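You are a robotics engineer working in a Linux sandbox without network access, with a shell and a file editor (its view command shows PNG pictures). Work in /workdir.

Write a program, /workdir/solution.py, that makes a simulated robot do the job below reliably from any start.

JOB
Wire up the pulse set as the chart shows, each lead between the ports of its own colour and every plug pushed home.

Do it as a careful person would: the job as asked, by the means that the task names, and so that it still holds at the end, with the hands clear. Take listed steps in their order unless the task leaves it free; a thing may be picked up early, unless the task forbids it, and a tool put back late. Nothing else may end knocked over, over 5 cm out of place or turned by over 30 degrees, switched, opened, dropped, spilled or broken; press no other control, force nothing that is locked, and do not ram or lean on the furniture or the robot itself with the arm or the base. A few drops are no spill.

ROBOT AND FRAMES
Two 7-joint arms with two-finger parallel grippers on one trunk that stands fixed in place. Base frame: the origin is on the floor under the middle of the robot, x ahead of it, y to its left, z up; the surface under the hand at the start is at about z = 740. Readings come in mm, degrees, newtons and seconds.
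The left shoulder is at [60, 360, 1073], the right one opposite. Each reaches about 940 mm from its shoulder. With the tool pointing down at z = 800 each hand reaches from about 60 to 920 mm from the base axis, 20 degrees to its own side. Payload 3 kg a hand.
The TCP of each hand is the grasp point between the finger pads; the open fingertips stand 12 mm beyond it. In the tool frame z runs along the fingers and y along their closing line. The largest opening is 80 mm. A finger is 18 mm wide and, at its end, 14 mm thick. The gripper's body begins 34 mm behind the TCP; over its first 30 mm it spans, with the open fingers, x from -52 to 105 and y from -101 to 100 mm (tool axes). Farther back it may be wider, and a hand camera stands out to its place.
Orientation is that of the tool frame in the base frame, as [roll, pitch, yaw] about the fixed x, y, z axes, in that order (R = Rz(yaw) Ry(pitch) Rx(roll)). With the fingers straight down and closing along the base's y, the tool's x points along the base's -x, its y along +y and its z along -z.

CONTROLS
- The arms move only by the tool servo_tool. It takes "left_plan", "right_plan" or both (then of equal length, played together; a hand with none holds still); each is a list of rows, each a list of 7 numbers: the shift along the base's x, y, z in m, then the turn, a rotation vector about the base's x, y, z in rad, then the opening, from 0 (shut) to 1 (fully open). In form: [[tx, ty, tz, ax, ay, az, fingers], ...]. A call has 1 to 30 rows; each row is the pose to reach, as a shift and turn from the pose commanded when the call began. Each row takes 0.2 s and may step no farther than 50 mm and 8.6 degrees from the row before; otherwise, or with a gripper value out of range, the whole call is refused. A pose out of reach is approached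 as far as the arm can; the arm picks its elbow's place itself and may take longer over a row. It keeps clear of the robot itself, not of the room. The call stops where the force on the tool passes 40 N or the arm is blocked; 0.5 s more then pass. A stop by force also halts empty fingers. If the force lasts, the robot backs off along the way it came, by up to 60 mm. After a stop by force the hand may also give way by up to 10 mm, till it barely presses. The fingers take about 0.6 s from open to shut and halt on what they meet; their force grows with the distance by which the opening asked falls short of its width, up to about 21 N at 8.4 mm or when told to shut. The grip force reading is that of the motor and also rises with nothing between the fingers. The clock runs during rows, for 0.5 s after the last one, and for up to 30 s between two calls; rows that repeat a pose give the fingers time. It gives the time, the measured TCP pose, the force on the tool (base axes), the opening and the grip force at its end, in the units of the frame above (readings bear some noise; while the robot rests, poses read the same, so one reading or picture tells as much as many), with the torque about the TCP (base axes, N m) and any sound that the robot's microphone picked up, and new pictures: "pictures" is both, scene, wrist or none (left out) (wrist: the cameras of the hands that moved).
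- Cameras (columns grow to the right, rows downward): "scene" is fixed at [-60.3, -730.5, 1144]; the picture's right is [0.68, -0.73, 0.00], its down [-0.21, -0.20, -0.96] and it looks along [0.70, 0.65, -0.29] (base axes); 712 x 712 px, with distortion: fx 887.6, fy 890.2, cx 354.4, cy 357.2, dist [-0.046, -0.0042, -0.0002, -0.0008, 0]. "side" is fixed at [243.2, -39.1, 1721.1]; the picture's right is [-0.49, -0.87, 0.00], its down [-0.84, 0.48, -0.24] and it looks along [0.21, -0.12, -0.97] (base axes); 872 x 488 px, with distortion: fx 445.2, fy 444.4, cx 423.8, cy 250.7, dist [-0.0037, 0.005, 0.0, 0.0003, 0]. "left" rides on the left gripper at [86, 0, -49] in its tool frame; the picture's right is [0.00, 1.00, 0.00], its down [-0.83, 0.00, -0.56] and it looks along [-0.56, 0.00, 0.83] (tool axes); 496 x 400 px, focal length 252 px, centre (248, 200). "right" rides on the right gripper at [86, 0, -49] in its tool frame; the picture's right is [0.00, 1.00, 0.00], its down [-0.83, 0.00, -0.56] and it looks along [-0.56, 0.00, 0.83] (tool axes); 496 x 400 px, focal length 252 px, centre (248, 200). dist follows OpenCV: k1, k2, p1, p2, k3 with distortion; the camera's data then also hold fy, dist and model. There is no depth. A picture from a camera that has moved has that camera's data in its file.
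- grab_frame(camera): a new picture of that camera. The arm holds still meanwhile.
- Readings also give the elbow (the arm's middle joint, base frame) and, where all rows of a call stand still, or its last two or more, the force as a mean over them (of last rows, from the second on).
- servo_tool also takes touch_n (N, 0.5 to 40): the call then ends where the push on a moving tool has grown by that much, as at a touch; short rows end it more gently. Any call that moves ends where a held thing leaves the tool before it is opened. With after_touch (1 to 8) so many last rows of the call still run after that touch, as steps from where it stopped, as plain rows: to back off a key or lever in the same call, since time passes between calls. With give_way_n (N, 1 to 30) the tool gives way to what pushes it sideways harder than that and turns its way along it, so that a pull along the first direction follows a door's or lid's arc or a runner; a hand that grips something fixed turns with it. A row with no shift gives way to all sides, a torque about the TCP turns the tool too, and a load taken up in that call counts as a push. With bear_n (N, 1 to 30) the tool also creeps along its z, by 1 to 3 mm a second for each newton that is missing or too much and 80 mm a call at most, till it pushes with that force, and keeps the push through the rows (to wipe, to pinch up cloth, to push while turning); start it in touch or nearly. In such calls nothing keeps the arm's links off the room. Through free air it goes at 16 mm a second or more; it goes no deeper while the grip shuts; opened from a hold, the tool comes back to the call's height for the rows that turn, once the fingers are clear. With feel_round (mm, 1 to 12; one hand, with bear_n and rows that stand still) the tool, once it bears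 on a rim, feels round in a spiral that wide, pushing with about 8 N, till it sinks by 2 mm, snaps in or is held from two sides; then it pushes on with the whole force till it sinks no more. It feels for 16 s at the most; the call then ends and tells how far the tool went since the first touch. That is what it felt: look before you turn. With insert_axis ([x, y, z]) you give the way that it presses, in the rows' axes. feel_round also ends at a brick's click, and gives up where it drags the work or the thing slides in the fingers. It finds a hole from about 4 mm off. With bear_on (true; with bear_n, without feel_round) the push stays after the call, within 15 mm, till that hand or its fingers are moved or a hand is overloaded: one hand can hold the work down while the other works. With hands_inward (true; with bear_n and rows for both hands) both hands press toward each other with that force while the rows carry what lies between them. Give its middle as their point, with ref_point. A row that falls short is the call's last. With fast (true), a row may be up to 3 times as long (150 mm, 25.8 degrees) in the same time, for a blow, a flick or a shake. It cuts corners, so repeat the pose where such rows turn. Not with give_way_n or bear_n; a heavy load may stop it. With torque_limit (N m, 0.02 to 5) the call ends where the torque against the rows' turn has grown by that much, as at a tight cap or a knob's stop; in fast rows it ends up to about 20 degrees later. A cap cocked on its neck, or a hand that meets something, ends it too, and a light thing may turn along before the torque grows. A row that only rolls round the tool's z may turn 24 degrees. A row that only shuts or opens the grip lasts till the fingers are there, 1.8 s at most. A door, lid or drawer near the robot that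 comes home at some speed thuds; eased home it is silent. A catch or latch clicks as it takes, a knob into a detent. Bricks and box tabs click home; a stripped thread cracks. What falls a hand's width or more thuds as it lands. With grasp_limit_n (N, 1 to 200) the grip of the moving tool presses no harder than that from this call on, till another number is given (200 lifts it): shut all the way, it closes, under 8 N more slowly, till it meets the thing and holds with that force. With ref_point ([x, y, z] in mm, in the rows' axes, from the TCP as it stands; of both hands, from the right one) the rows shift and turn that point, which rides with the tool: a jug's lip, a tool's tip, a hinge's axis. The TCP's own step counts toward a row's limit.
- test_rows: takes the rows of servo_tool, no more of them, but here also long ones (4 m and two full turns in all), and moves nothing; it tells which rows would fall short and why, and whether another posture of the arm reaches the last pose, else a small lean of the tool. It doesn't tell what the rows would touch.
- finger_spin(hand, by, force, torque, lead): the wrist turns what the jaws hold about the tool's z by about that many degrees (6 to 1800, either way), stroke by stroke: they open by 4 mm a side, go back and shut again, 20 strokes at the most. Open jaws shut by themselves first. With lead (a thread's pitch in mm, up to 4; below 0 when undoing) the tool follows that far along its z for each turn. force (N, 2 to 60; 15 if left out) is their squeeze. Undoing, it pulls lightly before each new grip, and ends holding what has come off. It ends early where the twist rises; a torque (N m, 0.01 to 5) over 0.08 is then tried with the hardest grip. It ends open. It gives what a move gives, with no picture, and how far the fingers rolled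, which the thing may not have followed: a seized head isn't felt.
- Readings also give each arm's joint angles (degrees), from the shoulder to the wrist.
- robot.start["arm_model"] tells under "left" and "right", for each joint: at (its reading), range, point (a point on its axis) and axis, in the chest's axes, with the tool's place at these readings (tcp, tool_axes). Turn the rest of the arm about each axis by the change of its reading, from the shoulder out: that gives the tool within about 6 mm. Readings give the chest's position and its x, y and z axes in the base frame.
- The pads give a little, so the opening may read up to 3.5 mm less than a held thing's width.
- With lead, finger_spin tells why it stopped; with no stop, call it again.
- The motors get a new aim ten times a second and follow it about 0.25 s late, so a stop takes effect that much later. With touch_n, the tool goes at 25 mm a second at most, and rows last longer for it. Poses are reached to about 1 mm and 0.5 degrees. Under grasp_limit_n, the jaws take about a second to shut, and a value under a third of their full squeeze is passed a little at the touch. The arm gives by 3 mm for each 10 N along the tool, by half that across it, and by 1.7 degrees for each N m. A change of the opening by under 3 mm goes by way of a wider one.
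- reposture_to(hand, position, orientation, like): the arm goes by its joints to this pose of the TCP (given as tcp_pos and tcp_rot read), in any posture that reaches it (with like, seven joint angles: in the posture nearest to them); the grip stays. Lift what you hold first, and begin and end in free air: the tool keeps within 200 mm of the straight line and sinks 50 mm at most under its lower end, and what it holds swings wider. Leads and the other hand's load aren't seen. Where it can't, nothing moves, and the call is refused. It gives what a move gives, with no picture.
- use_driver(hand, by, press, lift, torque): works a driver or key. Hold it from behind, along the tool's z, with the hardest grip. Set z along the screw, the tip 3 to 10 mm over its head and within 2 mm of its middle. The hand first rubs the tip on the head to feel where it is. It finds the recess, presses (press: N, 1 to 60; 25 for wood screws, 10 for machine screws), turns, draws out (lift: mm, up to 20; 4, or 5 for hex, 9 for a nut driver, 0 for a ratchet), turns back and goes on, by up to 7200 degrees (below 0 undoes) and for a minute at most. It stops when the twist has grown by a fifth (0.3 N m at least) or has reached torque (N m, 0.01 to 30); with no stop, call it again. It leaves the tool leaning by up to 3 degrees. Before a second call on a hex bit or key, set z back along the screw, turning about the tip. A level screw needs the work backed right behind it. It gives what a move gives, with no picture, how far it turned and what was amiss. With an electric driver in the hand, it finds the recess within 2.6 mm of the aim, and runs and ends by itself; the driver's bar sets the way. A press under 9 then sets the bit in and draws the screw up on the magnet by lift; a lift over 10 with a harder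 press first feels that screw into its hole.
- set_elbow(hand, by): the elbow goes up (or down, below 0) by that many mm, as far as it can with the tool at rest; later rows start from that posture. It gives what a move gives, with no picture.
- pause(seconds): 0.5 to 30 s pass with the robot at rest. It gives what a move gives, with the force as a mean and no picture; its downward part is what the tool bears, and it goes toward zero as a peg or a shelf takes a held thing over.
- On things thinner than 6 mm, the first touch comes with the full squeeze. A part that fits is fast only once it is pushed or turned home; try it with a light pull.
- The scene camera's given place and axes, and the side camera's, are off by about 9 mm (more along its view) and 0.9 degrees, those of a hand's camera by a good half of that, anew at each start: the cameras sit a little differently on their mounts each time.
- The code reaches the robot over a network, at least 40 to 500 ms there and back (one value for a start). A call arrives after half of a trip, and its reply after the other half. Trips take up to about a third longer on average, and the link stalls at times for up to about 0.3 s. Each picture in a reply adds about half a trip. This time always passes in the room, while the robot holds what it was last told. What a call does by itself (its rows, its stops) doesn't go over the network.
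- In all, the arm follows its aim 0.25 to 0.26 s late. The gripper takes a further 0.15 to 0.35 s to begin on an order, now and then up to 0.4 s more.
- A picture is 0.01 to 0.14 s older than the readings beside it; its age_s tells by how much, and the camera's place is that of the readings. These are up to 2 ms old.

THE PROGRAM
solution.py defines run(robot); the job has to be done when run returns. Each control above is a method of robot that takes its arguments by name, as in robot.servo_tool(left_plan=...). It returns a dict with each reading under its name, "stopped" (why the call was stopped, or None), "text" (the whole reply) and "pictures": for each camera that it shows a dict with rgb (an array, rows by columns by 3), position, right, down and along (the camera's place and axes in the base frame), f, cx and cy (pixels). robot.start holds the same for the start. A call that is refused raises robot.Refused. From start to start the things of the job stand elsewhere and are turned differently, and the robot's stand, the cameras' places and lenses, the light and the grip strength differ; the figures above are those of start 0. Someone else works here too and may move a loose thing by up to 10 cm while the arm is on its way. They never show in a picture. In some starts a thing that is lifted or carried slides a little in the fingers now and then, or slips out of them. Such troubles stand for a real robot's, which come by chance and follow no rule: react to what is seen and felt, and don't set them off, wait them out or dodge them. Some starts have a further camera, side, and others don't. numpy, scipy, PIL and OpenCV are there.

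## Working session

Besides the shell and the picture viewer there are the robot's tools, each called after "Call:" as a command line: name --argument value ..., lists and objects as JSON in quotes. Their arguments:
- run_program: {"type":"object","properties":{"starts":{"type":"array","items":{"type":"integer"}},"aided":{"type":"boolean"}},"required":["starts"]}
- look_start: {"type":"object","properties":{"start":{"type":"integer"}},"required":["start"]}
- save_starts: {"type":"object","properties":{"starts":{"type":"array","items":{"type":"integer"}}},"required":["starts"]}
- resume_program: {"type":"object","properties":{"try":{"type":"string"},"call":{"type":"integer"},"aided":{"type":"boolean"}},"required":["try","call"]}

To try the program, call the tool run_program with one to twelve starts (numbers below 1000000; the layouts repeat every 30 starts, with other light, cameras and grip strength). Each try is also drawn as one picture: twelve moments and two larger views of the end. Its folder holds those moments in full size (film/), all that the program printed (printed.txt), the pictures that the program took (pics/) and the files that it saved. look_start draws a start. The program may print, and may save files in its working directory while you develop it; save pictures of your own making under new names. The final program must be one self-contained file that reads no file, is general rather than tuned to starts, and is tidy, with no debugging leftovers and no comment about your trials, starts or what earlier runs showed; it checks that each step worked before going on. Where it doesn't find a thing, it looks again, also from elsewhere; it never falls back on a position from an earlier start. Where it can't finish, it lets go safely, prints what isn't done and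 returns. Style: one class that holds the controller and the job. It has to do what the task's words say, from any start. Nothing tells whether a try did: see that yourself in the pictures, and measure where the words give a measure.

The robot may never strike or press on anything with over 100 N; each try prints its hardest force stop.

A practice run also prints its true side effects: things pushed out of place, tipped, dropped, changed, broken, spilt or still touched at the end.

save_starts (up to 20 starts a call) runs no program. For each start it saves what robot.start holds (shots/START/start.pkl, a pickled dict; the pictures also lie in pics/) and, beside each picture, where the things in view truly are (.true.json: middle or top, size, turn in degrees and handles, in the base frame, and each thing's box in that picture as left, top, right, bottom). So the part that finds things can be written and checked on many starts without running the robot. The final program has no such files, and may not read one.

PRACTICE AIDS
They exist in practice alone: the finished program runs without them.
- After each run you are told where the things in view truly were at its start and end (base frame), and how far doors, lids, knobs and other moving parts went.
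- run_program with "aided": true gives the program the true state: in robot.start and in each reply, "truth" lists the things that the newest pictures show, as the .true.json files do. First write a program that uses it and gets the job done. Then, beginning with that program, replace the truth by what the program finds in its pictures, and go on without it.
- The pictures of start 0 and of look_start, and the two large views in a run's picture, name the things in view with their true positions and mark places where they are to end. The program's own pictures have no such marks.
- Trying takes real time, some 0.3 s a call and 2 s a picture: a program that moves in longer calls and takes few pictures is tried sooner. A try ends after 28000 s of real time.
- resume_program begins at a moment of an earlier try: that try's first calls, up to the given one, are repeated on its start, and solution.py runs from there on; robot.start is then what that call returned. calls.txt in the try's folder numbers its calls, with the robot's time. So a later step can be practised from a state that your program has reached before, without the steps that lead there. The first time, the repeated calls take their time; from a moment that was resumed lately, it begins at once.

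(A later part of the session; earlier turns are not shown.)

```bash
cd /workdir; cat dev/a.py
```

```text
"""Wires up the pulse set: four leads, eight plugs, each pushed in till it clicks.

All is found with the hand cameras. Lengths are in mm and angles in degrees, in the base frame.
A port is named (colour, "controller") or (colour, "box"); the yaw of a port or a plug is the way that the pin points.
"""
from itertools import product
from types import SimpleNamespace

import cv2
import numpy as np
from scipy import ndimage
from scipy.optimize import least_squares, minimize
from scipy.spatial.transform import Rotation

HANDS = {"left": 1, "right": -1}
COLOURS = ("black", "blue", "orange", "green")
PORTS = list(product(COLOURS, ("box", "controller")))
CHANNEL = {"orange": 0, "green": 1, "blue": 2}
X, Y, UP = np.eye(3)

TABLE = 740.0
PORT_Z = TABLE + 26.0
REST_Z = TABLE + 6.5
CARRY_Z = TABLE + 80.0
SURVEY_Z = TABLE + 150.0

RING = 9.05
DISC = 8.4
FACE = {"box": 41.0, "controller": 24.0}
BODY = np.array([15.0, 6.5, 6.5])
ROUNDING = 2.4
CORNERS = np.array(list(product((-1, 1), repeat=3))) * (BODY - ROUNDING)
TAIL = ((-21.0, 3.7), (-23.5, 3.3), (-26.0, 2.9), (-31.0, 2.0))
PIN = {"black": 10.0, "blue": 14.0, "orange": 14.0, "green": 14.0}
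GRIP = np.array([3.5, 0.0, 10.5])
AJAR = 24.0
LOADS = (4.0, 6.0, 7.5, 8.5, 9.5, 10.5, 11.5, 12.5)

FINGERS_DOWN = np.diag([-1.0, 1.0, -1.0])
CAMERA_PLACE = np.array([86.0, 0.0, -49.0])
CAMERA_AXES = Rotation.from_matrix([[0, -0.8268, -0.5625], [1, 0, 0], [0, -0.5625, 0.8268]]).as_matrix()
FINGER_ROW = 272
GIVE = np.array([0.2, 0.2, 0.3])


# Geometry

def turn(yaw, pitch=0.0, roll=0.0):
    return Rotation.from_euler("xyz", [roll, pitch, yaw], degrees=True).as_matrix()


def upright(yaw, pitch=0.0):
    return turn(yaw, pitch) @ FINGERS_DOWN


def heading(yaw):
    return np.array([np.cos(np.radians(yaw)), np.sin(np.radians(yaw)), 0.0])


def yaw_of(rot):
    return np.degrees(np.arctan2(-rot[0, 1], rot[1, 1]))


def wrap(angle, middle=0.0):
    return (angle - middle + 180.0) % 360.0 - 180.0 + middle


def unit(vector):
    return vector / np.linalg.norm(vector, axis=-1, keepdims=True)


def at_height(point, z):
    return np.array([point[0], point[1], z])


def apart(one, other):
    """The distance as seen from above."""
    return np.linalg.norm((one - other)[..., :2], axis=-1)


# Pictures

def make_view(reply, hand, mount):
    """A hand camera's picture, white-balanced on the grey table, with the pose that it was taken from."""
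    picture = reply["pictures"][hand]
    rgb = picture["rgb"].astype(np.float32) + 2.0
    tint = (rgb / rgb.mean(axis=2, keepdims=True))[::4, ::4].reshape(-1, 3)
    spread = np.ptp(tint, axis=1)
    rgb /= np.median(tint[spread <= max(0.4, np.percentile(spread, 20))], axis=0)
    view = SimpleNamespace(
        rgb=rgb, log=np.log(rgb), inks={}, f=picture["f"], centre=np.array([picture["cx"], picture["cy"]]) - 0.5,
        pos=np.array(reply[hand + "_tcp_pos"]), rot=turn(*reply[hand + "_tcp_rot"][::-1]))
    return place_camera(view, mount)


def place_camera(view, mount):
    view.eye = view.pos + view.rot @ (CAMERA_PLACE + mount[:3])
    view.axes = view.rot @ CAMERA_AXES @ Rotation.from_rotvec(mount[3:6], degrees=True).as_matrix()
    return view


def project(view, points):
    local = (points - view.eye) @ view.axes
    return local[..., :2] / np.maximum(local[..., 2:], 1.0) * view.f + view.centre


def rays(view, pixels):
    flat = (pixels - view.centre) / view.f
    return np.concatenate([flat, np.ones_like(flat[..., :1])], axis=-1) @ view.axes.T


def on_plane(view, pixels, point, normal):
    ray = rays(view, pixels)
    return view.eye + ray * ((point - view.eye) @ normal / (ray @ normal))[..., None]


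def in_picture(view, pixels, margin=2):
    return np.all(np.abs(pixels - view.centre) < view.centre - margin, axis=-1)


def in_plain_sight(view, points, margin=2):
    pixels = project(view, points)
    near = np.linalg.norm(points - view.eye, axis=-1) < 340
    return in_picture(view, pixels, margin) & (pixels[..., 1] < FINGER_ROW - margin) & near


def sample(image, pixels):
    grid = pixels.reshape(-1, *pixels.shape[-2:]).astype(np.float32)
    values = cv2.remap(image, grid, None, cv2.INTER_LINEAR, borderMode=cv2.BORDER_REPLICATE)
    return values.reshape(pixels.shape[:-1] + image.shape[2:])


def purity(log, colour):
    k = CHANNEL[colour]
    return log[..., k] - np.maximum(log[..., k - 1], log[..., k - 2])


def hue_of(log):
    """The lead colour of some pixels; any grey counts as black."""
    strength, colour = max((np.percentile(purity(log, c), 30), c) for c in CHANNEL)
    if strength > 0.22:
        return colour
    return "black" if np.ptp(np.median(log - log.mean(axis=1, keepdims=True), axis=0)) < 0.22 else None


# Ports: a coloured disc in a white ring, on an upright face

def spokes(yaw, count):
    angle = np.linspace(0, 2 * np.pi, count, endpoint=False)[:, None]
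    return np.cos(angle) * heading(yaw + 90) + np.sin(angle) * UP


def ring_candidates(view):
    """Places at port height where something light surrounds something darker."""
    white = cv2.GaussianBlur(view.log.min(axis=2), (0, 0), 0.6)
    grid = np.dstack(np.meshgrid(*map(np.arange, white.shape[::-1]))).astype(np.float32)
    slope = -unit(rays(view, grid))[..., 2]
    centres = on_plane(view, grid, PORT_Z * UP, UP)
    usable = (slope > 0.15) & (slope < 0.9) & (np.linalg.norm(centres - view.eye, axis=2) < 330)
    step = [(project(view, centres + axis) - grid).astype(np.float32) for axis in np.eye(3)]
    yaws = np.arange(-60, 61, 15)
    scores = []
    for yaw in yaws:
        ridge = []
        for spoke in spokes(yaw, 12).astype(np.float32):
            along = sum(s * k for s, k in zip(step, spoke))
            ridge.append(np.tanh(1.5 * (sample(white, grid + along * 9.2) - sample(white, grid + along * 6.5))))
        scores.append(np.mean(ridge, axis=0) - np.std(ridge, axis=0))
    best = np.where(usable, np.max(scores, axis=0), -1)
    which = np.argmax(scores, axis=0)
    peaks = np.argwhere((best > 0.08) & (best == ndimage.maximum_filter(best, 11)))
    peaks = sorted(map(tuple, peaks), key=lambda p: -best[p])[:20]
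    return [(centres[p], float(yaws[which[p]])) for p in peaks]


def ring_radii(view, pixels, centre, yaw):
    return np.linalg.norm(on_plane(view, pixels, centre, heading(yaw)) - centre, axis=1)


def fit_ring(view, centre, yaw, yaw_play=20.0, on_grey=None):
    """Fits the white ring, or on the light controller the disc's edge; share is the part of it that was seen."""
    white = view.rgb.min(axis=2)
    first = yaw
    for reach in (2.4, 1.6, 1.3):
        directions = spokes(yaw, 48)
        inner, line, outer = (sample(white, project(view, centre + directions * r)) for r in (6.0, RING, 12.0))
        if on_grey is None:
            on_grey = np.median(outer / inner) > max(1.3, np.median(line / outer))
        radius = DISC if on_grey else RING
        radii = radius + np.arange(-reach, reach + 0.01, 0.05)
        grid = project(view, centre + directions[:, None] * radii[:, None])
        shades = sample(white, grid)
        peak = ndimage.gaussian_filter1d(shades, 6, axis=1, order=int(on_grey), mode="nearest").argmax(axis=1)
        pixels = grid[np.arange(len(peak)), peak]
        good = (peak > 2) & (peak < len(radii) - 3) & (shades.max(axis=1) > 1.2 * inner) & in_picture(view, pixels)
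        if good.sum() < 9:
            return None
        pixels = pixels[good]

        def misfit(q):
            return np.r_[ring_radii(view, pixels, at_height(q, PORT_Z), q[2]) - radius - q[3],
                         0.3 * (q[2] - first) / yaw_play, 1.5 * q[3]]

        fit = least_squares(misfit, [centre[0], centre[1], yaw, 0.0], loss="cauchy", f_scale=0.3)
        centre, yaw = at_height(fit.x, PORT_Z), fit.x[2]
    distance = np.linalg.norm(centre - view.eye)
    close = np.abs(fit.fun[:-2]) < 0.0028 * distance
    return SimpleNamespace(pos=centre, yaw=yaw, pixels=pixels[close], share=close.sum() / 48, on_grey=on_grey,
                           distance=distance, swell=fit.x[3], radius=radius, view=view)


def name_ring(view, ring):
    directions = spokes(ring.yaw, 24)
    collar, inner, outer = (sample(view.log, project(view, ring.pos + directions * r)) for r in (2.9, 6.0, 12.5))
    outer = outer[directions[:, 2] < 0.6]
    colour, around = hue_of(inner), hue_of(outer)
    collar, inner, outer = (np.median(log.min(axis=1)) for log in (collar, inner, outer))
    if colour is None or collar < inner + (0.1 if ring.distance < 220 else -0.05):
        return None
    if ring.on_grey:
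        return (colour, "controller") if around == "black" and outer > inner + 0.3 else None
    return (colour, "box") if around == colour and -0.8 < outer - inner < 0.3 else None


def find_ports(view):
    """The empty ports in a view, by name."""
    found = {}
    for centre, yaw in ring_candidates(view):
        ring = fit_ring(view, centre, yaw)
        if ring and ring.share > 0.72 + ring.distance / 1800 and abs(ring.swell) < 1.1:
            name = name_ring(view, ring)
            if name:
                found.setdefault(name, ring)
    return found


def ring_shift(view, port, along, across):
    """Which of these shifts of a port best explains its ring."""
    white = cv2.GaussianBlur(view.log.min(axis=2), (0, 0), 0.7)
    directions = spokes(port.yaw, 36)
    shifts = np.array(list(product(along, across, [0.0]))) @ turn(port.yaw).T
    inner, line = (sample(white, project(view, port.pos + shifts[:, None] + directions * r)) for r in (7.4, RING))
    return shifts[np.tanh(2 * (line - inner)).mean(axis=1).argmax()]


def fit_mount(sightings):
    """How the camera sits on its mount, from rings seen in several poses, and how far the worst of them is off."""
    names = sorted({name for name, _ in sightings})
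    first = [next([*r.pos[:2], r.yaw] for n, r in sightings if n == name) for name in names]

    def misfits(q):
        out = []
        for name, ring in sightings:
            x, y, yaw = q[6:].reshape(-1, 3)[names.index(name)]
            off = ring_radii(place_camera(ring.view, q), ring.pixels, np.array([x, y, PORT_Z]), yaw) - ring.radius
            out.append((off - 0.7 * off.mean()) * 150 / ring.distance)
        return out

    fit = least_squares(lambda q: np.concatenate([*misfits(q), q[:3] / 8, q[3:6] / 0.8]),
                        np.r_[np.zeros(6), np.ravel(first)], loss="soft_l1", f_scale=0.3)
    return fit.x[:6], max(np.sqrt(np.mean(m ** 2)) for m in misfits(fit.x))


# Plugs: a rounded block with a tapered tail and a cable; its x runs toward the pin

def make_plug(colour, pos, rot, score=0.0):
    return SimpleNamespace(colour=colour, pos=pos, rot=rot, yaw=yaw_of(rot), score=score)


def at_port_height(view, plug):
    """The plug that would look the same from there if it sat in a port."""
    return make_plug(plug.colour, on_plane(view, project(view, plug.pos), PORT_Z * UP, UP), plug.rot)


def ink_of(view, colour):
    """How much each pixel has of a lead's colour, and the structure tensor of the fine detail in that."""
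    if colour not in view.inks:
        log = cv2.GaussianBlur(view.log, (0, 0), 0.7)
        ink = -3 * log.max(axis=2) if colour == "black" else 5 * purity(log, colour)
        down, right = np.gradient(ink - cv2.GaussianBlur(ink, (0, 0), 1.5))
        grain = cv2.GaussianBlur(np.dstack([right * right, right * down, down * down]), (0, 0), 1.0)
        view.inks[colour] = ink, grain
    return view.inks[colour]


def outline(view, plug):
    """Points on the plug's outline, their outward normals and the part that each belongs to."""
    eye = (view.eye - plug.pos) @ plug.rot
    sight = unit(-eye)
    across = unit(np.cross(sight, X))
    ahead = np.cross(across, sight)
    spread = (CORNERS - eye) / ((CORNERS - eye) @ sight)[:, None]
    marks = []
    for side in (-1, 1):
        for part, angle in (("nose", 2), ("nose", 10), ("nose", 40), ("shoulder", 125), ("shoulder", 145)):
            normal = ahead * np.cos(np.radians(angle)) + side * across * np.sin(np.radians(angle))
            marks.append((part, CORNERS[np.argmax(spread @ normal)] + ROUNDING * normal, normal))
        normals = side * unit(np.cross(CORNERS - eye, X))
        k = np.argmin(normals @ sight)
        for x in np.linspace(-11, 11, 6):
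            marks.append((f"side{side}", [x, *CORNERS[k, 1:]] + ROUNDING * normals[k], normals[k]))
        marks += [(f"tail{side}", x * X + radius * side * across, side * across) for x, radius in TAIL]
    parts, points, normals = map(np.array, zip(*marks))
    return plug.pos + points @ plug.rot.T, normals @ plug.rot.T, parts


def likeness(view, plug, slides=0.0, enough=2.0):
    """Up to 1: how well all parts of the outline, slid by so many pixels, lie on sharp steps of ink."""
    ink, grain = ink_of(view, plug.colour)
    points, normals, parts = outline(view, plug)
    sheen = 0.3 if plug.colour == "black" else 0.0
    inner, rim, outer = (project(view, points + normals * (gap - sheen)) for gap in (-1.1, 0, 1.1))
    step = sample(ink, inner + slides) - sample(ink, outer + slides)
    a, b = unit(outer - inner).T
    tensor = sample(grain, rim + slides)
    across, along = (np.sqrt(np.abs((tensor * np.c_[p * p, 2 * p * q, q * q]).sum(axis=-1)))
                     for p, q in ((a, b), (-b, a)))
    marks = sum(sign / np.hypot(enough, sign) for sign in (step, 20 * (across - along))) / 2
    marks *= in_picture(view, rim + slides)
    each = np.sort([marks[..., parts == part].mean(axis=-1) for part in set(parts)], axis=0)
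    return (each.mean(axis=0) + each[:3].mean(axis=0)) / 2


def match_plug(views, plug, reach=10.0, swing=180.0):
    """The best coarse match within so far of the plug's place and yaw."""
    span = np.arange(-reach, reach + 0.01, 1.25)
    shifts = np.array(list(product(span, span, [0.0])))
    slides = [(project(view, plug.pos + shifts) - project(view, plug.pos))[:, None] for view in views]
    matches = []
    for yaw in plug.yaw + np.arange(-swing, swing + 0.01, 7.5):
        turned = make_plug(plug.colour, plug.pos, turn(yaw))
        scores = np.mean([likeness(view, turned, slide) for view, slide in zip(views, slides)], axis=0)
        matches.append(make_plug(plug.colour, plug.pos + shifts[scores.argmax()], turned.rot, scores.max()))
    return max(matches, key=lambda match: match.score)


def refine_plug(views, plug, free=("x", "y", "yaw")):
    """The best fine match, changing only these of x, y, z, pitch and yaw, in the plug's own axes."""
    def moved(values):
        x, y, z, pitch, yaw = (dict(zip(free, values)).get(axis, 0.0) for axis in ("x", "y", "z", "pitch", "yaw"))
        return make_plug(plug.colour, plug.pos + plug.rot @ [x, y, z], plug.rot @ turn(3 * yaw, 3 * pitch))

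    fit = minimize(lambda values: -sum(likeness(view, moved(values), enough=8.0) for view in views),
                   np.zeros(len(free)), method="Nelder-Mead",
                   options={"initial_simplex": np.eye(len(free) + 1, len(free)), "xatol": 0.05, "fatol": 0.01})
    best = moved(fit.x)
    best.score = np.mean([likeness(view, best) for view in views])
    return best


def trace_cable(view, plug, length):
    """The arc from the plug's tail that best follows a thin line of its colour, and how clearly it does, up to 1."""
    run = np.arange(3.0, length, 3.0)
    yaws = plug.yaw + np.array([kink + bend * run for kink, bend in product(range(-20, 21, 5), np.arange(-8, 9) / 5)])
    ahead = np.dstack([np.cos(np.radians(yaws)), np.sin(np.radians(yaws)), np.zeros_like(yaws)])
    paths = plug.pos - 27 * plug.rot[:, 0] - 3 * np.cumsum(ahead, axis=1)
    left, middle, right = (sample(ink_of(view, plug.colour)[0], project(view, paths + gap * np.cross(UP, ahead)))
                           for gap in (-3.5, 0, 3.5))
    scores = np.tanh(np.maximum(middle - np.maximum(left, right), 0)).mean(axis=1)
    return SimpleNamespace(points=paths[scores.argmax()], yaws=yaws[scores.argmax()], score=scores.max())


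def blobs(view, colour):
    """Places on the table with a lump of this colour, thicker than a cable and narrower than a box."""
    span = np.arange(-330, 330, 1.5)
    table = on_plane(view, view.centre, REST_Z * UP, UP) + span[:, None, None] * X + span[:, None] * Y
    flat = sample(ink_of(view, colour)[0], project(view, table))
    thick, wide = (cv2.morphologyEx(flat, cv2.MORPH_OPEN, cv2.getStructuringElement(cv2.MORPH_ELLIPSE, (n, n)))
                   for n in (7, 23))
    lumps = cv2.GaussianBlur(thick - wide, (0, 0), 4) * in_plain_sight(view, table)
    peaks = np.argwhere((lumps > 0.15) & (lumps == ndimage.maximum_filter(lumps, 9)))
    return [table[p] for p in sorted(map(tuple, peaks), key=lambda p: -lumps[p])[:20]]


def find_plugs(view, colour, expected):
    """What looks like a plug of this colour on the table, the likeliest first."""
    def has_colour(spot):
        return hue_of(sample(view.log, project(view, spot + 2 * np.sign(CORNERS)))) == colour

    found = []
    spots = [plug.pos for plug in expected if in_plain_sight(view, plug.pos)] + blobs(view, colour)
    for spot in filter(has_colour, spots):
        plug = match_plug([view], make_plug(colour, spot, turn(0)))
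        if plug.score > 0.28 and has_colour(plug.pos):
            plug = refine_plug([view], plug)
            plug.score *= 0.3 + 0.7 * trace_cable(view, plug, 30).score
            if plug.score > 0.3:
                found.append(plug)
    found.sort(key=lambda plug: -plug.score)
    return [plug for k, plug in enumerate(found) if all(apart(plug.pos, other.pos) > 12 for other in found[:k])]
```

```bash
cd /workdir; sed -n 1,420p dev/b.py
```

```text
class PulseSet:
    """Moves the arms and does the job. A step that doesn't work out raises RuntimeError and is tried anew."""

    def __init__(self, robot):
        self.robot = robot
        self.now = robot.start
        self.hand = "left"
        self.opening = 80.0
        self.mount = {}
        self.ports = {}
        self.loose = {colour: [] for colour in COLOURS}
        self.seated = set()
        self.setbacks = dict.fromkeys(PORTS, 0)
        self.phantoms = []
        self.held = None

    # Moving

    def pose(self):
        return np.array(self.now[self.hand + "_tcp_pos"]), turn(*self.now[self.hand + "_tcp_rot"][::-1])

    def force(self):
        return np.array(self.now.get(self.hand + "_mean force", self.now[self.hand + "_wrist_force"]))

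    def width(self):
        return self.now[self.hand + "_opening"]

    def stretch(self, hand, point):
        shoulder = self.now["chest position"] + np.array([60, 360 * HANDS[hand], 0]) @ self.now["chest axes"]
        return apart(point, shoulder)

    def move(self, pos=None, rot=None, opening=None, step=30.0, rest=1, pictures="none", **options):
        """Goes straight to a pose, turning the way round that the wrist allows; True if nothing stopped it."""
        self.opening = self.opening if opening is None else opening
        from_pos, from_rot = self.pose()
        shift = np.zeros(3) if pos is None else pos - from_pos
        rot = from_rot if rot is None else rot
        from_yaw, yaw = (wrap(yaw_of(r), -60 * HANDS[self.hand]) for r in (from_rot, rot))
        swing = np.clip(yaw - from_yaw, -150, 150)
        tilt = Rotation.from_matrix(turn(from_yaw - yaw) @ rot @ from_rot.T).as_rotvec(degrees=True)
        count = int(np.ceil(max(np.linalg.norm(shift) / step, np.hypot(swing, np.linalg.norm(tilt)) / 7, 1)))
        count = min(count, 30 - rest)
        rows = []
        for share in np.minimum(np.arange(1, count + rest + 1) / count, 1):
            spin = Rotation.from_matrix(turn(swing * share)) * Rotation.from_rotvec(tilt * share, degrees=True)
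            rows.append(np.r_[shift * share / 1000, spin.as_rotvec(), self.opening / 80].tolist())
        self.now = self.robot.servo_tool(**{self.hand + "_plan": rows}, pictures=pictures, **options)
        if abs(yaw - from_yaw) > 150 and not self.now["stopped"]:
            return self.move(pos, rot, step=step, rest=rest, pictures=pictures, **options)
        return not self.now["stopped"] and "out of reach" not in self.now["text"]

    def look(self, pos=None, rot=None, **options):
        self.move(pos, rot, rest=2, pictures="wrist", **options)
        return make_view(self.now, self.hand, self.mount.get(self.hand, np.zeros(6)))

    def rise(self, z=CARRY_Z):
        pos = self.pose()[0]
        if pos[2] < z - 5:
            self.move(at_height(pos, z), step=15)

    def park(self):
        self.rise(SURVEY_Z)
        self.move(np.array([420, 480 * HANDS[self.hand], TABLE + 220]), upright(0), opening=80)

    def use(self, hand):
        """Makes this the working hand, with the other one out of its way."""
        if hand != self.hand:
            self.park()
            self.hand = hand

    # Finding things

    def lookouts(self):
        """Places to look from, the likeliest first; none is so far ahead that the hand would meet the chart."""
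        for x, y in product((450, 530, 610, 690, 370), (100, 290)):
            if not self.ports:
                yield np.array([x, y * HANDS[self.hand], SURVEY_Z])
        for beyond, y in [*product((-35, -130, 20), (100, 290)), *product((-70, 0, -200), (-20, 195, 400))]:
            if self.ports:
                row = np.median([port.pos[0] for port in self.ports.values()])
                yield np.array([row + beyond, y * HANDS[self.hand], SURVEY_Z])

    def calibrate(self):
        """Finds how this hand's camera sits, by looking at some ports from several sides."""
        for lookout in self.lookouts():
            ports = find_ports(self.look(lookout, upright(0, 8), opening=80))
            self.ports.update(ports)
            if len(ports) < 2:
                continue
            port = min(ports.values(), key=lambda ring: self.stretch(self.hand, ring.pos) - 200 * ring.on_grey)
            seen = []
            for swing, back, z in ((0, 80, CARRY_Z + 40), (-35, 25, CARRY_Z), (0, 25, CARRY_Z), (35, 25, CARRY_Z)):
                yaw = port.yaw + swing
                seen += find_ports(self.look(at_height(port.pos - back * heading(yaw), z), upright(yaw))).items()
            seen = [(name, ring) for name, ring in seen
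                    if sum(name == other and apart(ring.pos, twin.pos) < 25 for other, twin in seen) > 1]
            if len(seen) >= 7 and len({id(ring.view) for _, ring in seen}) == 4:
                mount, worst = fit_mount(seen)
                print("MOUNT", self.hand, mount.round(2), round(worst, 2), len(seen))  #D
                if worst < 0.4:
                    self.mount[self.hand] = mount
                    return

    def open_ports(self, colour):
        return [name for name in PORTS if name[0] == colour and name not in self.seated]

    def may_be_loose(self, view, plug):
        """False for what is on a box, is a seated plug or its shadow, or has twice turned out to be no plug."""
        for name, port in self.ports.items():
            depth, aside, _ = (plug.pos - port.pos) @ turn(port.yaw)
            if depth > 5 and abs(aside) < 35:
                return False
            for depth, aside, _ in ([plug.pos, at_port_height(view, plug).pos] - port.pos) @ turn(port.yaw):
                if name in self.seated and abs(aside) < 12 and depth > (-27 if plug.score > 0.5 else -55):
                    return False
        return sum(other.colour == plug.colour and apart(other.pos, plug.pos) < 12 for other in self.phantoms) < 2

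    def take_stock(self, view):
        """Updates the known ports and loose plugs from one view."""
        for name, ring in find_ports(view).items():
            old = self.ports.get(name)
            if ring.share > 0.92:
                self.seated.discard(name)
            if name not in self.seated and (not old or ring.distance < 270 or apart(ring.pos, old.pos) > 5):
                self.ports[name] = ring
        for colour in COLOURS:
            if not self.open_ports(colour):
                self.loose[colour] = []
                continue
            found = [plug for plug in find_plugs(view, colour, self.loose[colour]) if self.may_be_loose(view, plug)]
            for old in self.loose[colour]:
                if all(apart(old.pos, plug.pos) > 12 for plug in found):
                    if not in_plain_sight(view, old.pos + np.outer((-55, 15), old.rot[:, 0]), 15).all():
                        found.append(old)
            self.loose[colour] = sorted(found, key=lambda plug: -plug.score)
        print("STOCK", {c[:3]: [(*p.pos[:2].round().astype(int).tolist(), round(p.yaw), round(float(p.score), 2)) for p in ps] for c, ps in self.loose.items() if ps}, len(self.ports))  #D

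    def knows(self, colour):
        names = self.open_ports(colour)
        return set(names) <= set(self.ports) and sum(plug.score > 0.45 for plug in self.loose[colour]) >= len(names)

    def search(self, colours):
        """Looks from one place after another till the ports and plugs of these colours are known."""
        slant = (0, 20, -20)[sum(self.setbacks.values()) % 3]
        for lookout in self.lookouts():
            if all(map(self.knows, colours)):
                return
            self.take_stock(self.look(lookout, upright(slant, 8), opening=80))

    def look_over(self, spot):
        self.take_stock(self.look(at_height(spot + 10 * X, SURVEY_Z), upright(0, 8), opening=80))

    # Choosing the next plug

    def pairs(self):
        """Loose plugs with the ports that they go to, left to left so that no lead is twisted."""
        for colour in COLOURS:
            plugs = self.loose[colour][:len(self.open_ports(colour))]
            names = [name for name in self.open_ports(colour) if name in self.ports]
            if len(plugs) == len(names):
                yield from zip(sorted(plugs, key=lambda plug: plug.pos[1]),
                               sorted(names, key=lambda name: self.ports[name].pos[1]))
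            elif plugs and names:
                yield min(product(plugs, names), key=lambda pair: apart(pair[0].pos, self.ports[pair[1]].pos))

    def hand_for(self, *places):
        return min(self.mount, key=lambda hand: max(
            680 - 10 * (hand == self.hand), *(self.stretch(hand, place) for place in places)))

    def cost(self, pair):
        """High where the lead would come to lie across plugs that are still to be picked up."""
        plug, name = pair
        port = self.ports[name]
        t = np.linspace(0, 1, 30)[:, None]
        bend, end = port.pos - 110 * heading(port.yaw), plug.pos - 70 * heading(plug.yaw)
        path = (1 - t) ** 2 * port.pos + 2 * t * (1 - t) * bend + t ** 2 * end
        covered = sum((np.exp(-(apart(path, other.pos) / 32) ** 2) * (3 - 2 * t[:, 0])).max()
                      for other, _ in self.pairs() if other is not plug)
        return (covered + 1.5 * self.setbacks[name] + 0.001 * apart(plug.pos, port.pos)
                + 0.4 * (self.hand_for(plug.pos, port.pos) != self.hand) + 0.1 * (name[1] == "controller")
                - 0.3 * (name[0] in ("black", "green")))

    # Picking up and putting down

    def sight_plug(self, plug):
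        """Comes over the plug, following it if it has been moved; returns it as seen from one side, and that view."""
        for side in (1, -1, 1):
            rot = self.grip_for(plug.yaw)
            view = self.look(at_height(plug.pos + rot @ [5, 45 * side, 0], CARRY_Z), upright(yaw_of(rot)), opening=AJAR)
            found = [other for other in find_plugs(view, plug.colour, [plug]) if self.may_be_loose(view, other)
                     and all(apart(other.pos, mate.pos) > 12 for mate in self.loose[plug.colour])]
            if found:
                expected, plug = plug, max(found, key=lambda other: other.score - apart(other.pos, plug.pos) / 200)
                if apart(plug.pos, expected.pos) < 20 and abs(wrap(plug.yaw - expected.yaw)) < 30:
                    return plug, view
        return self.doubt(plug)

    def doubt(self, plug):
        self.phantoms.append(plug)
        raise RuntimeError("no loose plug lies where one was seen")

    def grip_for(self, yaw, *places):
        """The tool's orientation on a plug: reversed if the wrist can't turn so far, leaning to reach far places."""
        far = any(self.stretch(self.hand, place) > 765 for place in places)
        return upright(yaw + 180 * (wrap(yaw) * HANDS[self.hand] > 85), -12 if far else -4)

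    def room(self, point, yaw):
        """How far the open fingers at this place stay from the boxes and the seated plugs."""
        fingers = point + np.array(list(product((-9, 9), range(-28, 29, 7), [0]))) @ turn(yaw).T
        gaps = []
        for name, port in self.ports.items():
            depth, aside, _ = ((fingers - port.pos) @ turn(port.yaw)).T
            gaps.append(np.maximum(-depth, np.abs(aside) - FACE[name[1]]))
            if name in self.seated:
                gaps.append(np.maximum(-depth - 55, np.abs(aside) - BODY[1]))
        return np.min(gaps)

    def pinch(self, target, rot):
        """Feels its way down and shuts the fingers; False if something is in the way."""
        if self.move(target + 6 * UP, rot, step=3, touch_n=4):
            self.move(target, rot, step=1.5, touch_n=4)
        if np.linalg.norm(self.pose()[0] - target) > 3:
            return False
        self.move(opening=0)
        return True

    def pick(self, plug, port):
        """Grips the plug near its nose and lifts it; True if it is held level and from behind."""
        plug, far = self.sight_plug(plug)
        rot = self.grip_for(plug.yaw, plug.pos, port.pos)
        if self.room(plug.pos + plug.rot @ GRIP, plug.yaw) < 2:
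            views = [far, self.look(at_height(plug.pos, CARRY_Z), rot)]
            plug, seated = (match_plug(views, guess, 5, 7.5) for guess in (plug, at_port_height(far, plug)))
            if plug.score < max(seated.score, 0.25):
                self.doubt(plug)
            self.tow(plug, port)
            raise RuntimeError("the plug was hemmed in")
        self.move(at_height(plug.pos, CARRY_Z), rot)
        near = self.look(plug.pos + plug.rot @ GRIP + 32 * UP, step=5, touch_n=4)
        plug = refine_plug([far, near], match_plug([far, near], plug, 5, 7.5))
        lying = refine_plug([far, near], plug, ("x", "y", "z", "pitch", "yaw"))
        print("PLUG", plug.pos.round(1), round(plug.yaw, 1), "%.2f %.2f %.2f" % (plug.score, lying.score, likeness(near, lying)), "dz %.1f pitch %.1f" % (lying.pos[2] - REST_Z, np.degrees(lying.rot[2, 0])))  #D
        if likeness(near, lying) < 0.3 or lying.pos[2] > REST_Z + 13:
            self.doubt(plug)
        level = lying.pos[2] < REST_Z + 3.3 or lying.score < plug.score + 0.08
        plug = plug if level else lying
        rot = turn(wrap(2 * (plug.yaw - yaw_of(rot))) / 2) @ rot
        view = self.pinch(plug.pos + plug.rot @ GRIP, rot) and self.look()
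        if not view or self.width() > 14.5:
            self.let_go()
            self.tow(plug, port)
            raise RuntimeError("something lay on the plug or beside it")
        pos = (plug.pos - view.pos) @ view.rot * (1, 0, 1)
        self.held = make_plug(plug.colour, pos, rot.T @ plug.rot)
        self.check_grip()
        gripped = refine_plug([view], self.plug_in_hand(), ("x", "y"))
        self.held.pos = pos + np.clip((gripped.pos - view.pos) @ view.rot - pos, -2, 2)
        print("HELD", pos.round(2), self.held.pos.round(2), round(gripped.score, 2))  #D
        self.rise()
        self.check_grip()
        return level and self.held.rot[0, 0] < 0

    def tow(self, plug, port):
        """Draws a plug back from the boxes by its tail or its cable, wherever the fingers have room."""
        view = self.look(at_height(plug.pos - 30 * heading(plug.yaw), CARRY_Z + 20), self.grip_for(plug.yaw))
        cable = trace_cable(view, plug, 70)
        holds = [(plug.pos - back * plug.rot[:, 0], plug.yaw) for back in (12, 24)]
        holds += zip(cable.points[3::4], cable.yaws[3::4])
        for point, yaw in sorted(holds, key=lambda hold: -min(self.room(*hold), 3))[:4]:
            rot = self.grip_for(yaw)
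            self.move(at_height(point, CARRY_Z), rot, opening=20)
            caught = self.pinch(at_height(point, TABLE + 14), rot) and self.move(rest=3) and self.width() > 0.7
            print("TOW", point.round(), round(yaw), round(self.room(point, yaw), 1), caught, self.width())  #D
            if caught:
                self.move(self.pose()[0] + 3 * UP - 50 * heading(port.yaw), step=4, touch_n=2)
            self.let_go()
            if caught:
                return

    def check_grip(self):
        if self.width() < 9:
            raise RuntimeError("the plug is not in the fingers")

    def plug_in_hand(self):
        pos, rot = self.pose()
        return make_plug(self.held.colour, pos + rot @ self.held.pos, rot @ self.held.rot)

    def tool_for(self, pos, yaw):
        """The tool's pose that brings the held plug level to this place and yaw."""
        rot = turn(yaw) @ self.held.rot.T
        return pos - rot @ self.held.pos, rot

    def put_down(self, port):
        """Lays the held plug on bare table in front of its port, pointing at it."""
        others = [plug.pos for plugs in self.loose.values() for plug in plugs]
        spots = [at_height(port.pos + turn(port.yaw) @ (-back, aside, 0), REST_Z)
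                 for back, aside in ((80, 0), (105, 22), (105, -22), (130, 0), (60, 0), (150, 35), (150, -35))]
        spots.sort(key=lambda spot: sum(apart(spot, other) < 50 for other in others))
        for spot in spots[:4]:
            pos, rot = self.tool_for(spot, port.yaw)
            self.rise()
            self.move(at_height(pos, CARRY_Z), rot, step=20)
            if self.move(pos + 7 * UP, step=5, touch_n=3) and self.move(pos + UP, step=1, touch_n=2):
                break
        self.let_go()

    def let_go(self):
        """Opens the fingers a little and draws them straight up, clear of any loop of cable."""
        self.move(opening=AJAR)
        self.held = None
        self.rise(SURVEY_Z)

    # Plugging in

    def sight_port(self, name):
        """Carries the plug to just beside the port, from where the camera sees past it, and finds the port anew."""
        port = self.ports[name]
        side = np.copysign(1, (self.pose()[0] - port.pos) @ heading(port.yaw + 90))
        for back, aside, up in ((35, 40, 0), (35, -40, 0), (70, 55, 55), (70, -55, 55), (130, 60, 70), (10, -60, 40)):
            pos = at_height(port.pos + turn(port.yaw) @ (-back, side * aside, 0), CARRY_Z + up)
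            found = find_ports(self.look(pos, upright(port.yaw), step=20))
            self.check_grip()
            if name in found:
                self.ports[name] = found[name]
                return found[name]
        del self.ports[name]
        raise RuntimeError("the port is not where it was seen")

    def before(self, port, gap):
        """The tool's pose with the pin's tip so far in front of the port."""
        return self.tool_for(port.pos - (gap + PIN[self.held.colour] + BODY[0]) * heading(port.yaw), port.yaw)

    def tip_from(self, port):
        """Where the pin's tip is: into the port, to its left and above it."""
        plug = self.plug_in_hand()
        return (plug.pos + (PIN[plug.colour] + BODY[0]) * plug.rot[:, 0] - port.pos) @ turn(port.yaw)

    def line_up(self, name):
        """Brings the pin to just in front of the hole, measuring the port on the way."""
        port = self.sight_port(name)
        pos, rot = self.before(port, 28)
        self.move(at_height(pos, CARRY_Z), rot, step=20)
        for gap in (28, 17):
            view = self.look(*self.before(port, gap), step=5, touch_n=4)
            self.check_grip()
            shift = ring_shift(view, port, np.arange(-12, 12.1, 0.75), np.arange(-8, 8.1, 0.5))
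            ring = fit_ring(view, port.pos + shift, port.yaw, 1.0, port.on_grey)
            print("RING", shift.round(1), ring and (((ring.pos - port.pos) @ turn(port.yaw)).round(2), round(ring.yaw, 1), round(ring.share, 2)))  #D
            if self.now["stopped"] or not ring or ring.share < 0.5:
                raise RuntimeError("the port is not clear in front of the plug")
            port = self.ports[name] = ring
        for gap in (11, 7, 4.5, 3, 2.5, 2.5):
            self.move(*self.before(port, gap), step=2)
            print("GAP", self.tip_from(port).round(2))  #D
            if gap < 4 and np.linalg.norm(self.tip_from(port)[1:]) < 0.5:
                break
        return port

    def sunk(self):
        """How far the held plug's middle is below the ports."""
        return PORT_Z - self.plug_in_hand().pos[2]

    def push_home(self, port):
        """Pushes on past the click. Bearing down gives the loose box a footing; dipping the nose avoids a jam."""
        pos, level = self.before(port, -3.5)
        self.move(pos - 0.3 * UP, level, step=1)
        print("ENTER", self.tip_from(port).round(2))  #D
        dipped = 0.0
        for load in LOADS:
            self.check_grip()
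            pos, rot = self.pose()
            dip = np.clip(1.5 + 2 * self.sunk(), 0, min(4, 6 - dipped))
            dipped += dip
            rot = Rotation.from_rotvec(dip * heading(port.yaw + 90), degrees=True).as_matrix() @ rot
            self.move(pos + 3.5 * heading(port.yaw), rot, step=0.5, rest=3, bear_n=load)
            print("PUSH", load, self.tip_from(port).round(2), "sunk %.1f dipped %.1f" % (self.sunk(), dipped), "SNAP" * ("snap" in self.now["text"]))  #D
            if "snap" in self.now["text"]:
                self.move(self.pose()[0] + 3 * heading(port.yaw), step=0.5, rest=3, bear_n=load + 1)
                return
            if self.sunk() > 5:
                raise RuntimeError("the pin missed the hole")
        raise RuntimeError("the plug did not click")

    def plug_in(self, name):
        self.push_home(self.line_up(name))
        self.seated.add(name)
        self.move(self.pose()[0] + GIVE * self.force(), step=1)
        self.let_go()

    def connect(self, plug, name):
        port = self.ports[name]
        self.use(self.hand_for(plug.pos, port.pos))
        self.loose[plug.colour] = [other for other in self.loose[plug.colour] if other is not plug]
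        print("CONNECT", name, self.hand, plug.pos.round(), round(plug.yaw), port.pos.round(), round(port.yaw))  #D
        try:
            if not self.pick(plug, port):
                raise RuntimeError("the plug has to be gripped anew")
            self.plug_in(name)
            print("RESULT", name, "ok")  #D
        except (RuntimeError, self.robot.Refused) as trouble:
            print(f"{name[0]} lead, {name[1]} end: {trouble}")
            print("RESULT", name, trouble)  #D
            self.setbacks[name] += 1
            self.back_out(self.ports.get(name, port))
        if self.open_ports(plug.colour):
            self.look_over(np.mean([other.pos for other in self.loose[plug.colour][:1] + [plug]], axis=0))

    def back_out(self, port):
        """Frees the hand after a setback, laying down what it holds."""
        if not self.held or self.width() < 2:
            return self.let_go()
        depth, aside, _ = self.tip_from(port)
        if depth > -2 and abs(aside) < 10 and self.sunk() > -10:
            self.move(self.pose()[0] - (depth + 10) * heading(port.yaw), step=1.5, bear_n=6)
        self.put_down(port)

    def next_pair(self):
        """The plug and port to do next, searching again if none is known."""
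```

```bash
cd /workdir; sed -n 418,470p dev/b.py; cat dev/logwrap.py; cat dev/faults.py; cat dev/mk.sh dev/mkf.sh
```

```text
    def next_pair(self):
        """The plug and port to do next, searching again if none is known."""
        def choices():
            return [pair for pair in self.pairs() if self.setbacks[pair[1]] < 6]

        for hand in sorted(self.mount, key=lambda hand: hand != self.hand):
            if not any(self.knows(name[0]) for _, name in choices()):
                self.use(hand)
                self.search(COLOURS)
        return min(choices(), key=lambda pair: self.cost(pair) + 10 * (not self.knows(pair[1][0])), default=None)

    def inspect(self):
        """Looks along the boxes; a port that shows empty no longer counts as seated."""
        places = sorted((port.pos for port in self.ports.values()), key=lambda pos: -pos[1] * HANDS[self.hand])
        for group in (places[:3], places[3:5], places[5:]):
            spot = np.mean(group, axis=0) - 70 * X
            self.use(self.hand_for(spot))
            self.look_over(spot)

    def wire_up(self):
        self.use("right")
        self.park()
        for hand, colours in (("right", ("orange", "green")), ("left", ("black", "blue"))):
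            self.use(hand)
            self.calibrate()
            self.search(colours)
        if not self.mount:
            raise RuntimeError("the ports were not found")
        for _ in range(5 * len(PORTS)):
            pair = len(self.seated) < len(PORTS) and self.next_pair()
            if not pair:
                return
            self.connect(*pair)
            if len(self.seated) == len(PORTS):
                self.inspect()

    def run(self):
        try:
            self.wire_up()
        except (RuntimeError, self.robot.Refused) as trouble:
            print(f"Giving up: {trouble}")
            self.let_go()
        self.park()
        for colour, end in sorted(set(PORTS) - self.seated):
            print(f"Not done: the {colour} lead is not plugged in at its {end} end")
        print("END", len(self.seated), sum(self.setbacks.values()))  #D


def run(robot):
    PulseSet(robot).run()


import pickle as _pickle
import traceback as _tb


class _Logged:
    def __init__(self, robot):
        self._r, self.start, self.Refused, self.log = robot, robot.start, robot.Refused, [("start", robot.start)]

    def __getattr__(self, name):
        def call(**kw):
            r = getattr(self._r, name)(**kw)
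            tag = ">".join(f.name for f in _tb.extract_stack()[:-1] if f.name in vars(PulseSet))
            r["_kw"] = kw
            self.log.append((tag, r))
            for h in HANDS:
                if (h + "_plan" in kw or kw.get("hand") == h) and h + "_tcp_pos" in r:
                    opts = {k: v for k, v in kw.items() if not k.endswith("_plan") and v != "none"}
                    print("   #%d" % (len(self.log) - 1), ">".join(tag.split(">")[-3:]), r["time_s"], h[0], r[h + "_tcp_pos"], r[h + "_tcp_rot"], "F",
                          r.get(h + "_mean force", r[h + "_wrist_force"]), "o", r[h + "_opening"], opts or "")
            extra = [l[:200] for l in r["text"].split("\n") if not l.startswith(("time_s", "left_", "right_", "chest", "truth", "left joints", "right joints", "stops so far"))]
            if extra:
                print("        !", extra)
            return r
        return call


_plain_run = run
_notes = []
_print = print
np.set_printoptions(suppress=True, legacy="1.25")


def print(*a):
    if a[0] == "END" or a[0] == "RESULT" and a[-1] != "ok":
        _notes.append(" ".join(map(str, a[a[0] == "RESULT":])))
    _print(*a)



def run(robot):
    logged = _Logged(robot)
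    try:
        _plain_run(logged)
        if robot.start.get("truth"):
            logged.grab_frame(camera="scene")
    finally:
        for _, r in logged.log:
            for p in (r.get("pictures") or {}).values():
                if "rgb" in p:
                    p["png"] = cv2.imencode(".png", p.pop("rgb"))[1]
        _pickle.dump(logged.log, open("log.pkl", "wb"))
        print(" " * 3000 + "\n" + "; ".join(_notes)[-600:])


_Plain = PulseSet
_PLANS = [
    ["drop_lift", None, ("slide", 0, 3.5, 0), None, "drop_port", None, ("slide", 0, 0, 10), None, "drop_line", None, ("plug", 70, -70), None, "deaf", None],
    [("slide", -4, 0, 0), None, ("slide", 0, 0, -10), None, ("port", -60, 80), None, "drop_line", None, ("side", 4), None, "drop_port", None, "drop_enter", None],
]


class PulseSet(_Plain):
    def __init__(self, robot):
        super().__init__(robot)
        self.plan = list(_PLANS[int(abs(robot.start["left_tcp_pos"][0]) * 10) % len(_PLANS) if _WHICH is None else _WHICH])
        self.fault = None

    def connect(self, plug, name):
        self.fault = self.plan.pop(0) if self.plan else None
        if self.fault:
            print("RESULT", "INJECT", self.fault)
        kind = self.fault[0] if isinstance(self.fault, tuple) else self.fault
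        if kind == "plug":
            plug.pos = plug.pos + [*self.fault[1:], 0]
        if kind == "port":
            self.ports[name].pos = self.ports[name].pos + [*self.fault[1:], 0]
        super().connect(plug, name)

    def drop(self):
        self.fault = None
        self.move(opening=22, rest=3)
        self.move(opening=0)

    def move(self, *a, **k):
        r = super().move(*a, **k)
        if self.fault == "deaf":
            self.now["text"] = self.now["text"].replace("snap", "xxxx")
        return r

    def rise(self, z=CARRY_Z):
        if self.held and isinstance(self.fault, tuple) and self.fault[0] == "slide":
            _, dx, dz, pitch = self.fault
            self.fault = None
            pos, rot = self.pose()
            yaw = yaw_of(rot)
            self.move(opening=20)
            self.move(pos + dx * heading(yaw) + dz * UP, Rotation.from_rotvec(pitch * heading(yaw + 90), degrees=True).as_matrix() @ rot, step=1)
            self.move(opening=0)
            self.move(pos + 15 * UP, step=3)
            self.move(rot=rot)
        super().rise(z)
        if self.held and self.fault == "drop_lift":
            self.drop()

    def sight_port(self, name):
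        r = super().sight_port(name)
        if self.fault == "drop_port":
            self.drop()
        return r

    def line_up(self, name):
        r = super().line_up(name)
        if self.fault == "drop_line":
            self.drop()
        if self.fault == "drop_enter":
            self.move(*self.before(r, -5), step=1)
            self.drop()
        if isinstance(self.fault, tuple) and self.fault[0] == "side":
            self.held.pos = self.held.pos + [0, self.fault[1], 0]
            self.move(*self.before(r, 2.5), step=2)
        return r


for _k, _v in vars(_Plain).items():
    if callable(_v) and _k not in vars(PulseSet):
        setattr(PulseSet, _k, _v)
cd /workdir; cat dev/a.py dev/b.py dev/logwrap.py > solution.py; python3 -m py_compile solution.py
python3 dev/lint.py solution.py
cd /workdir; (cat dev/a.py dev/b.py; echo "_WHICH = $1"; cat dev/faults.py dev/logwrap.py) | sed 's/\[-600:\]/[-1500:]/' > solution.py; python3 -m py_compile solution.py
```

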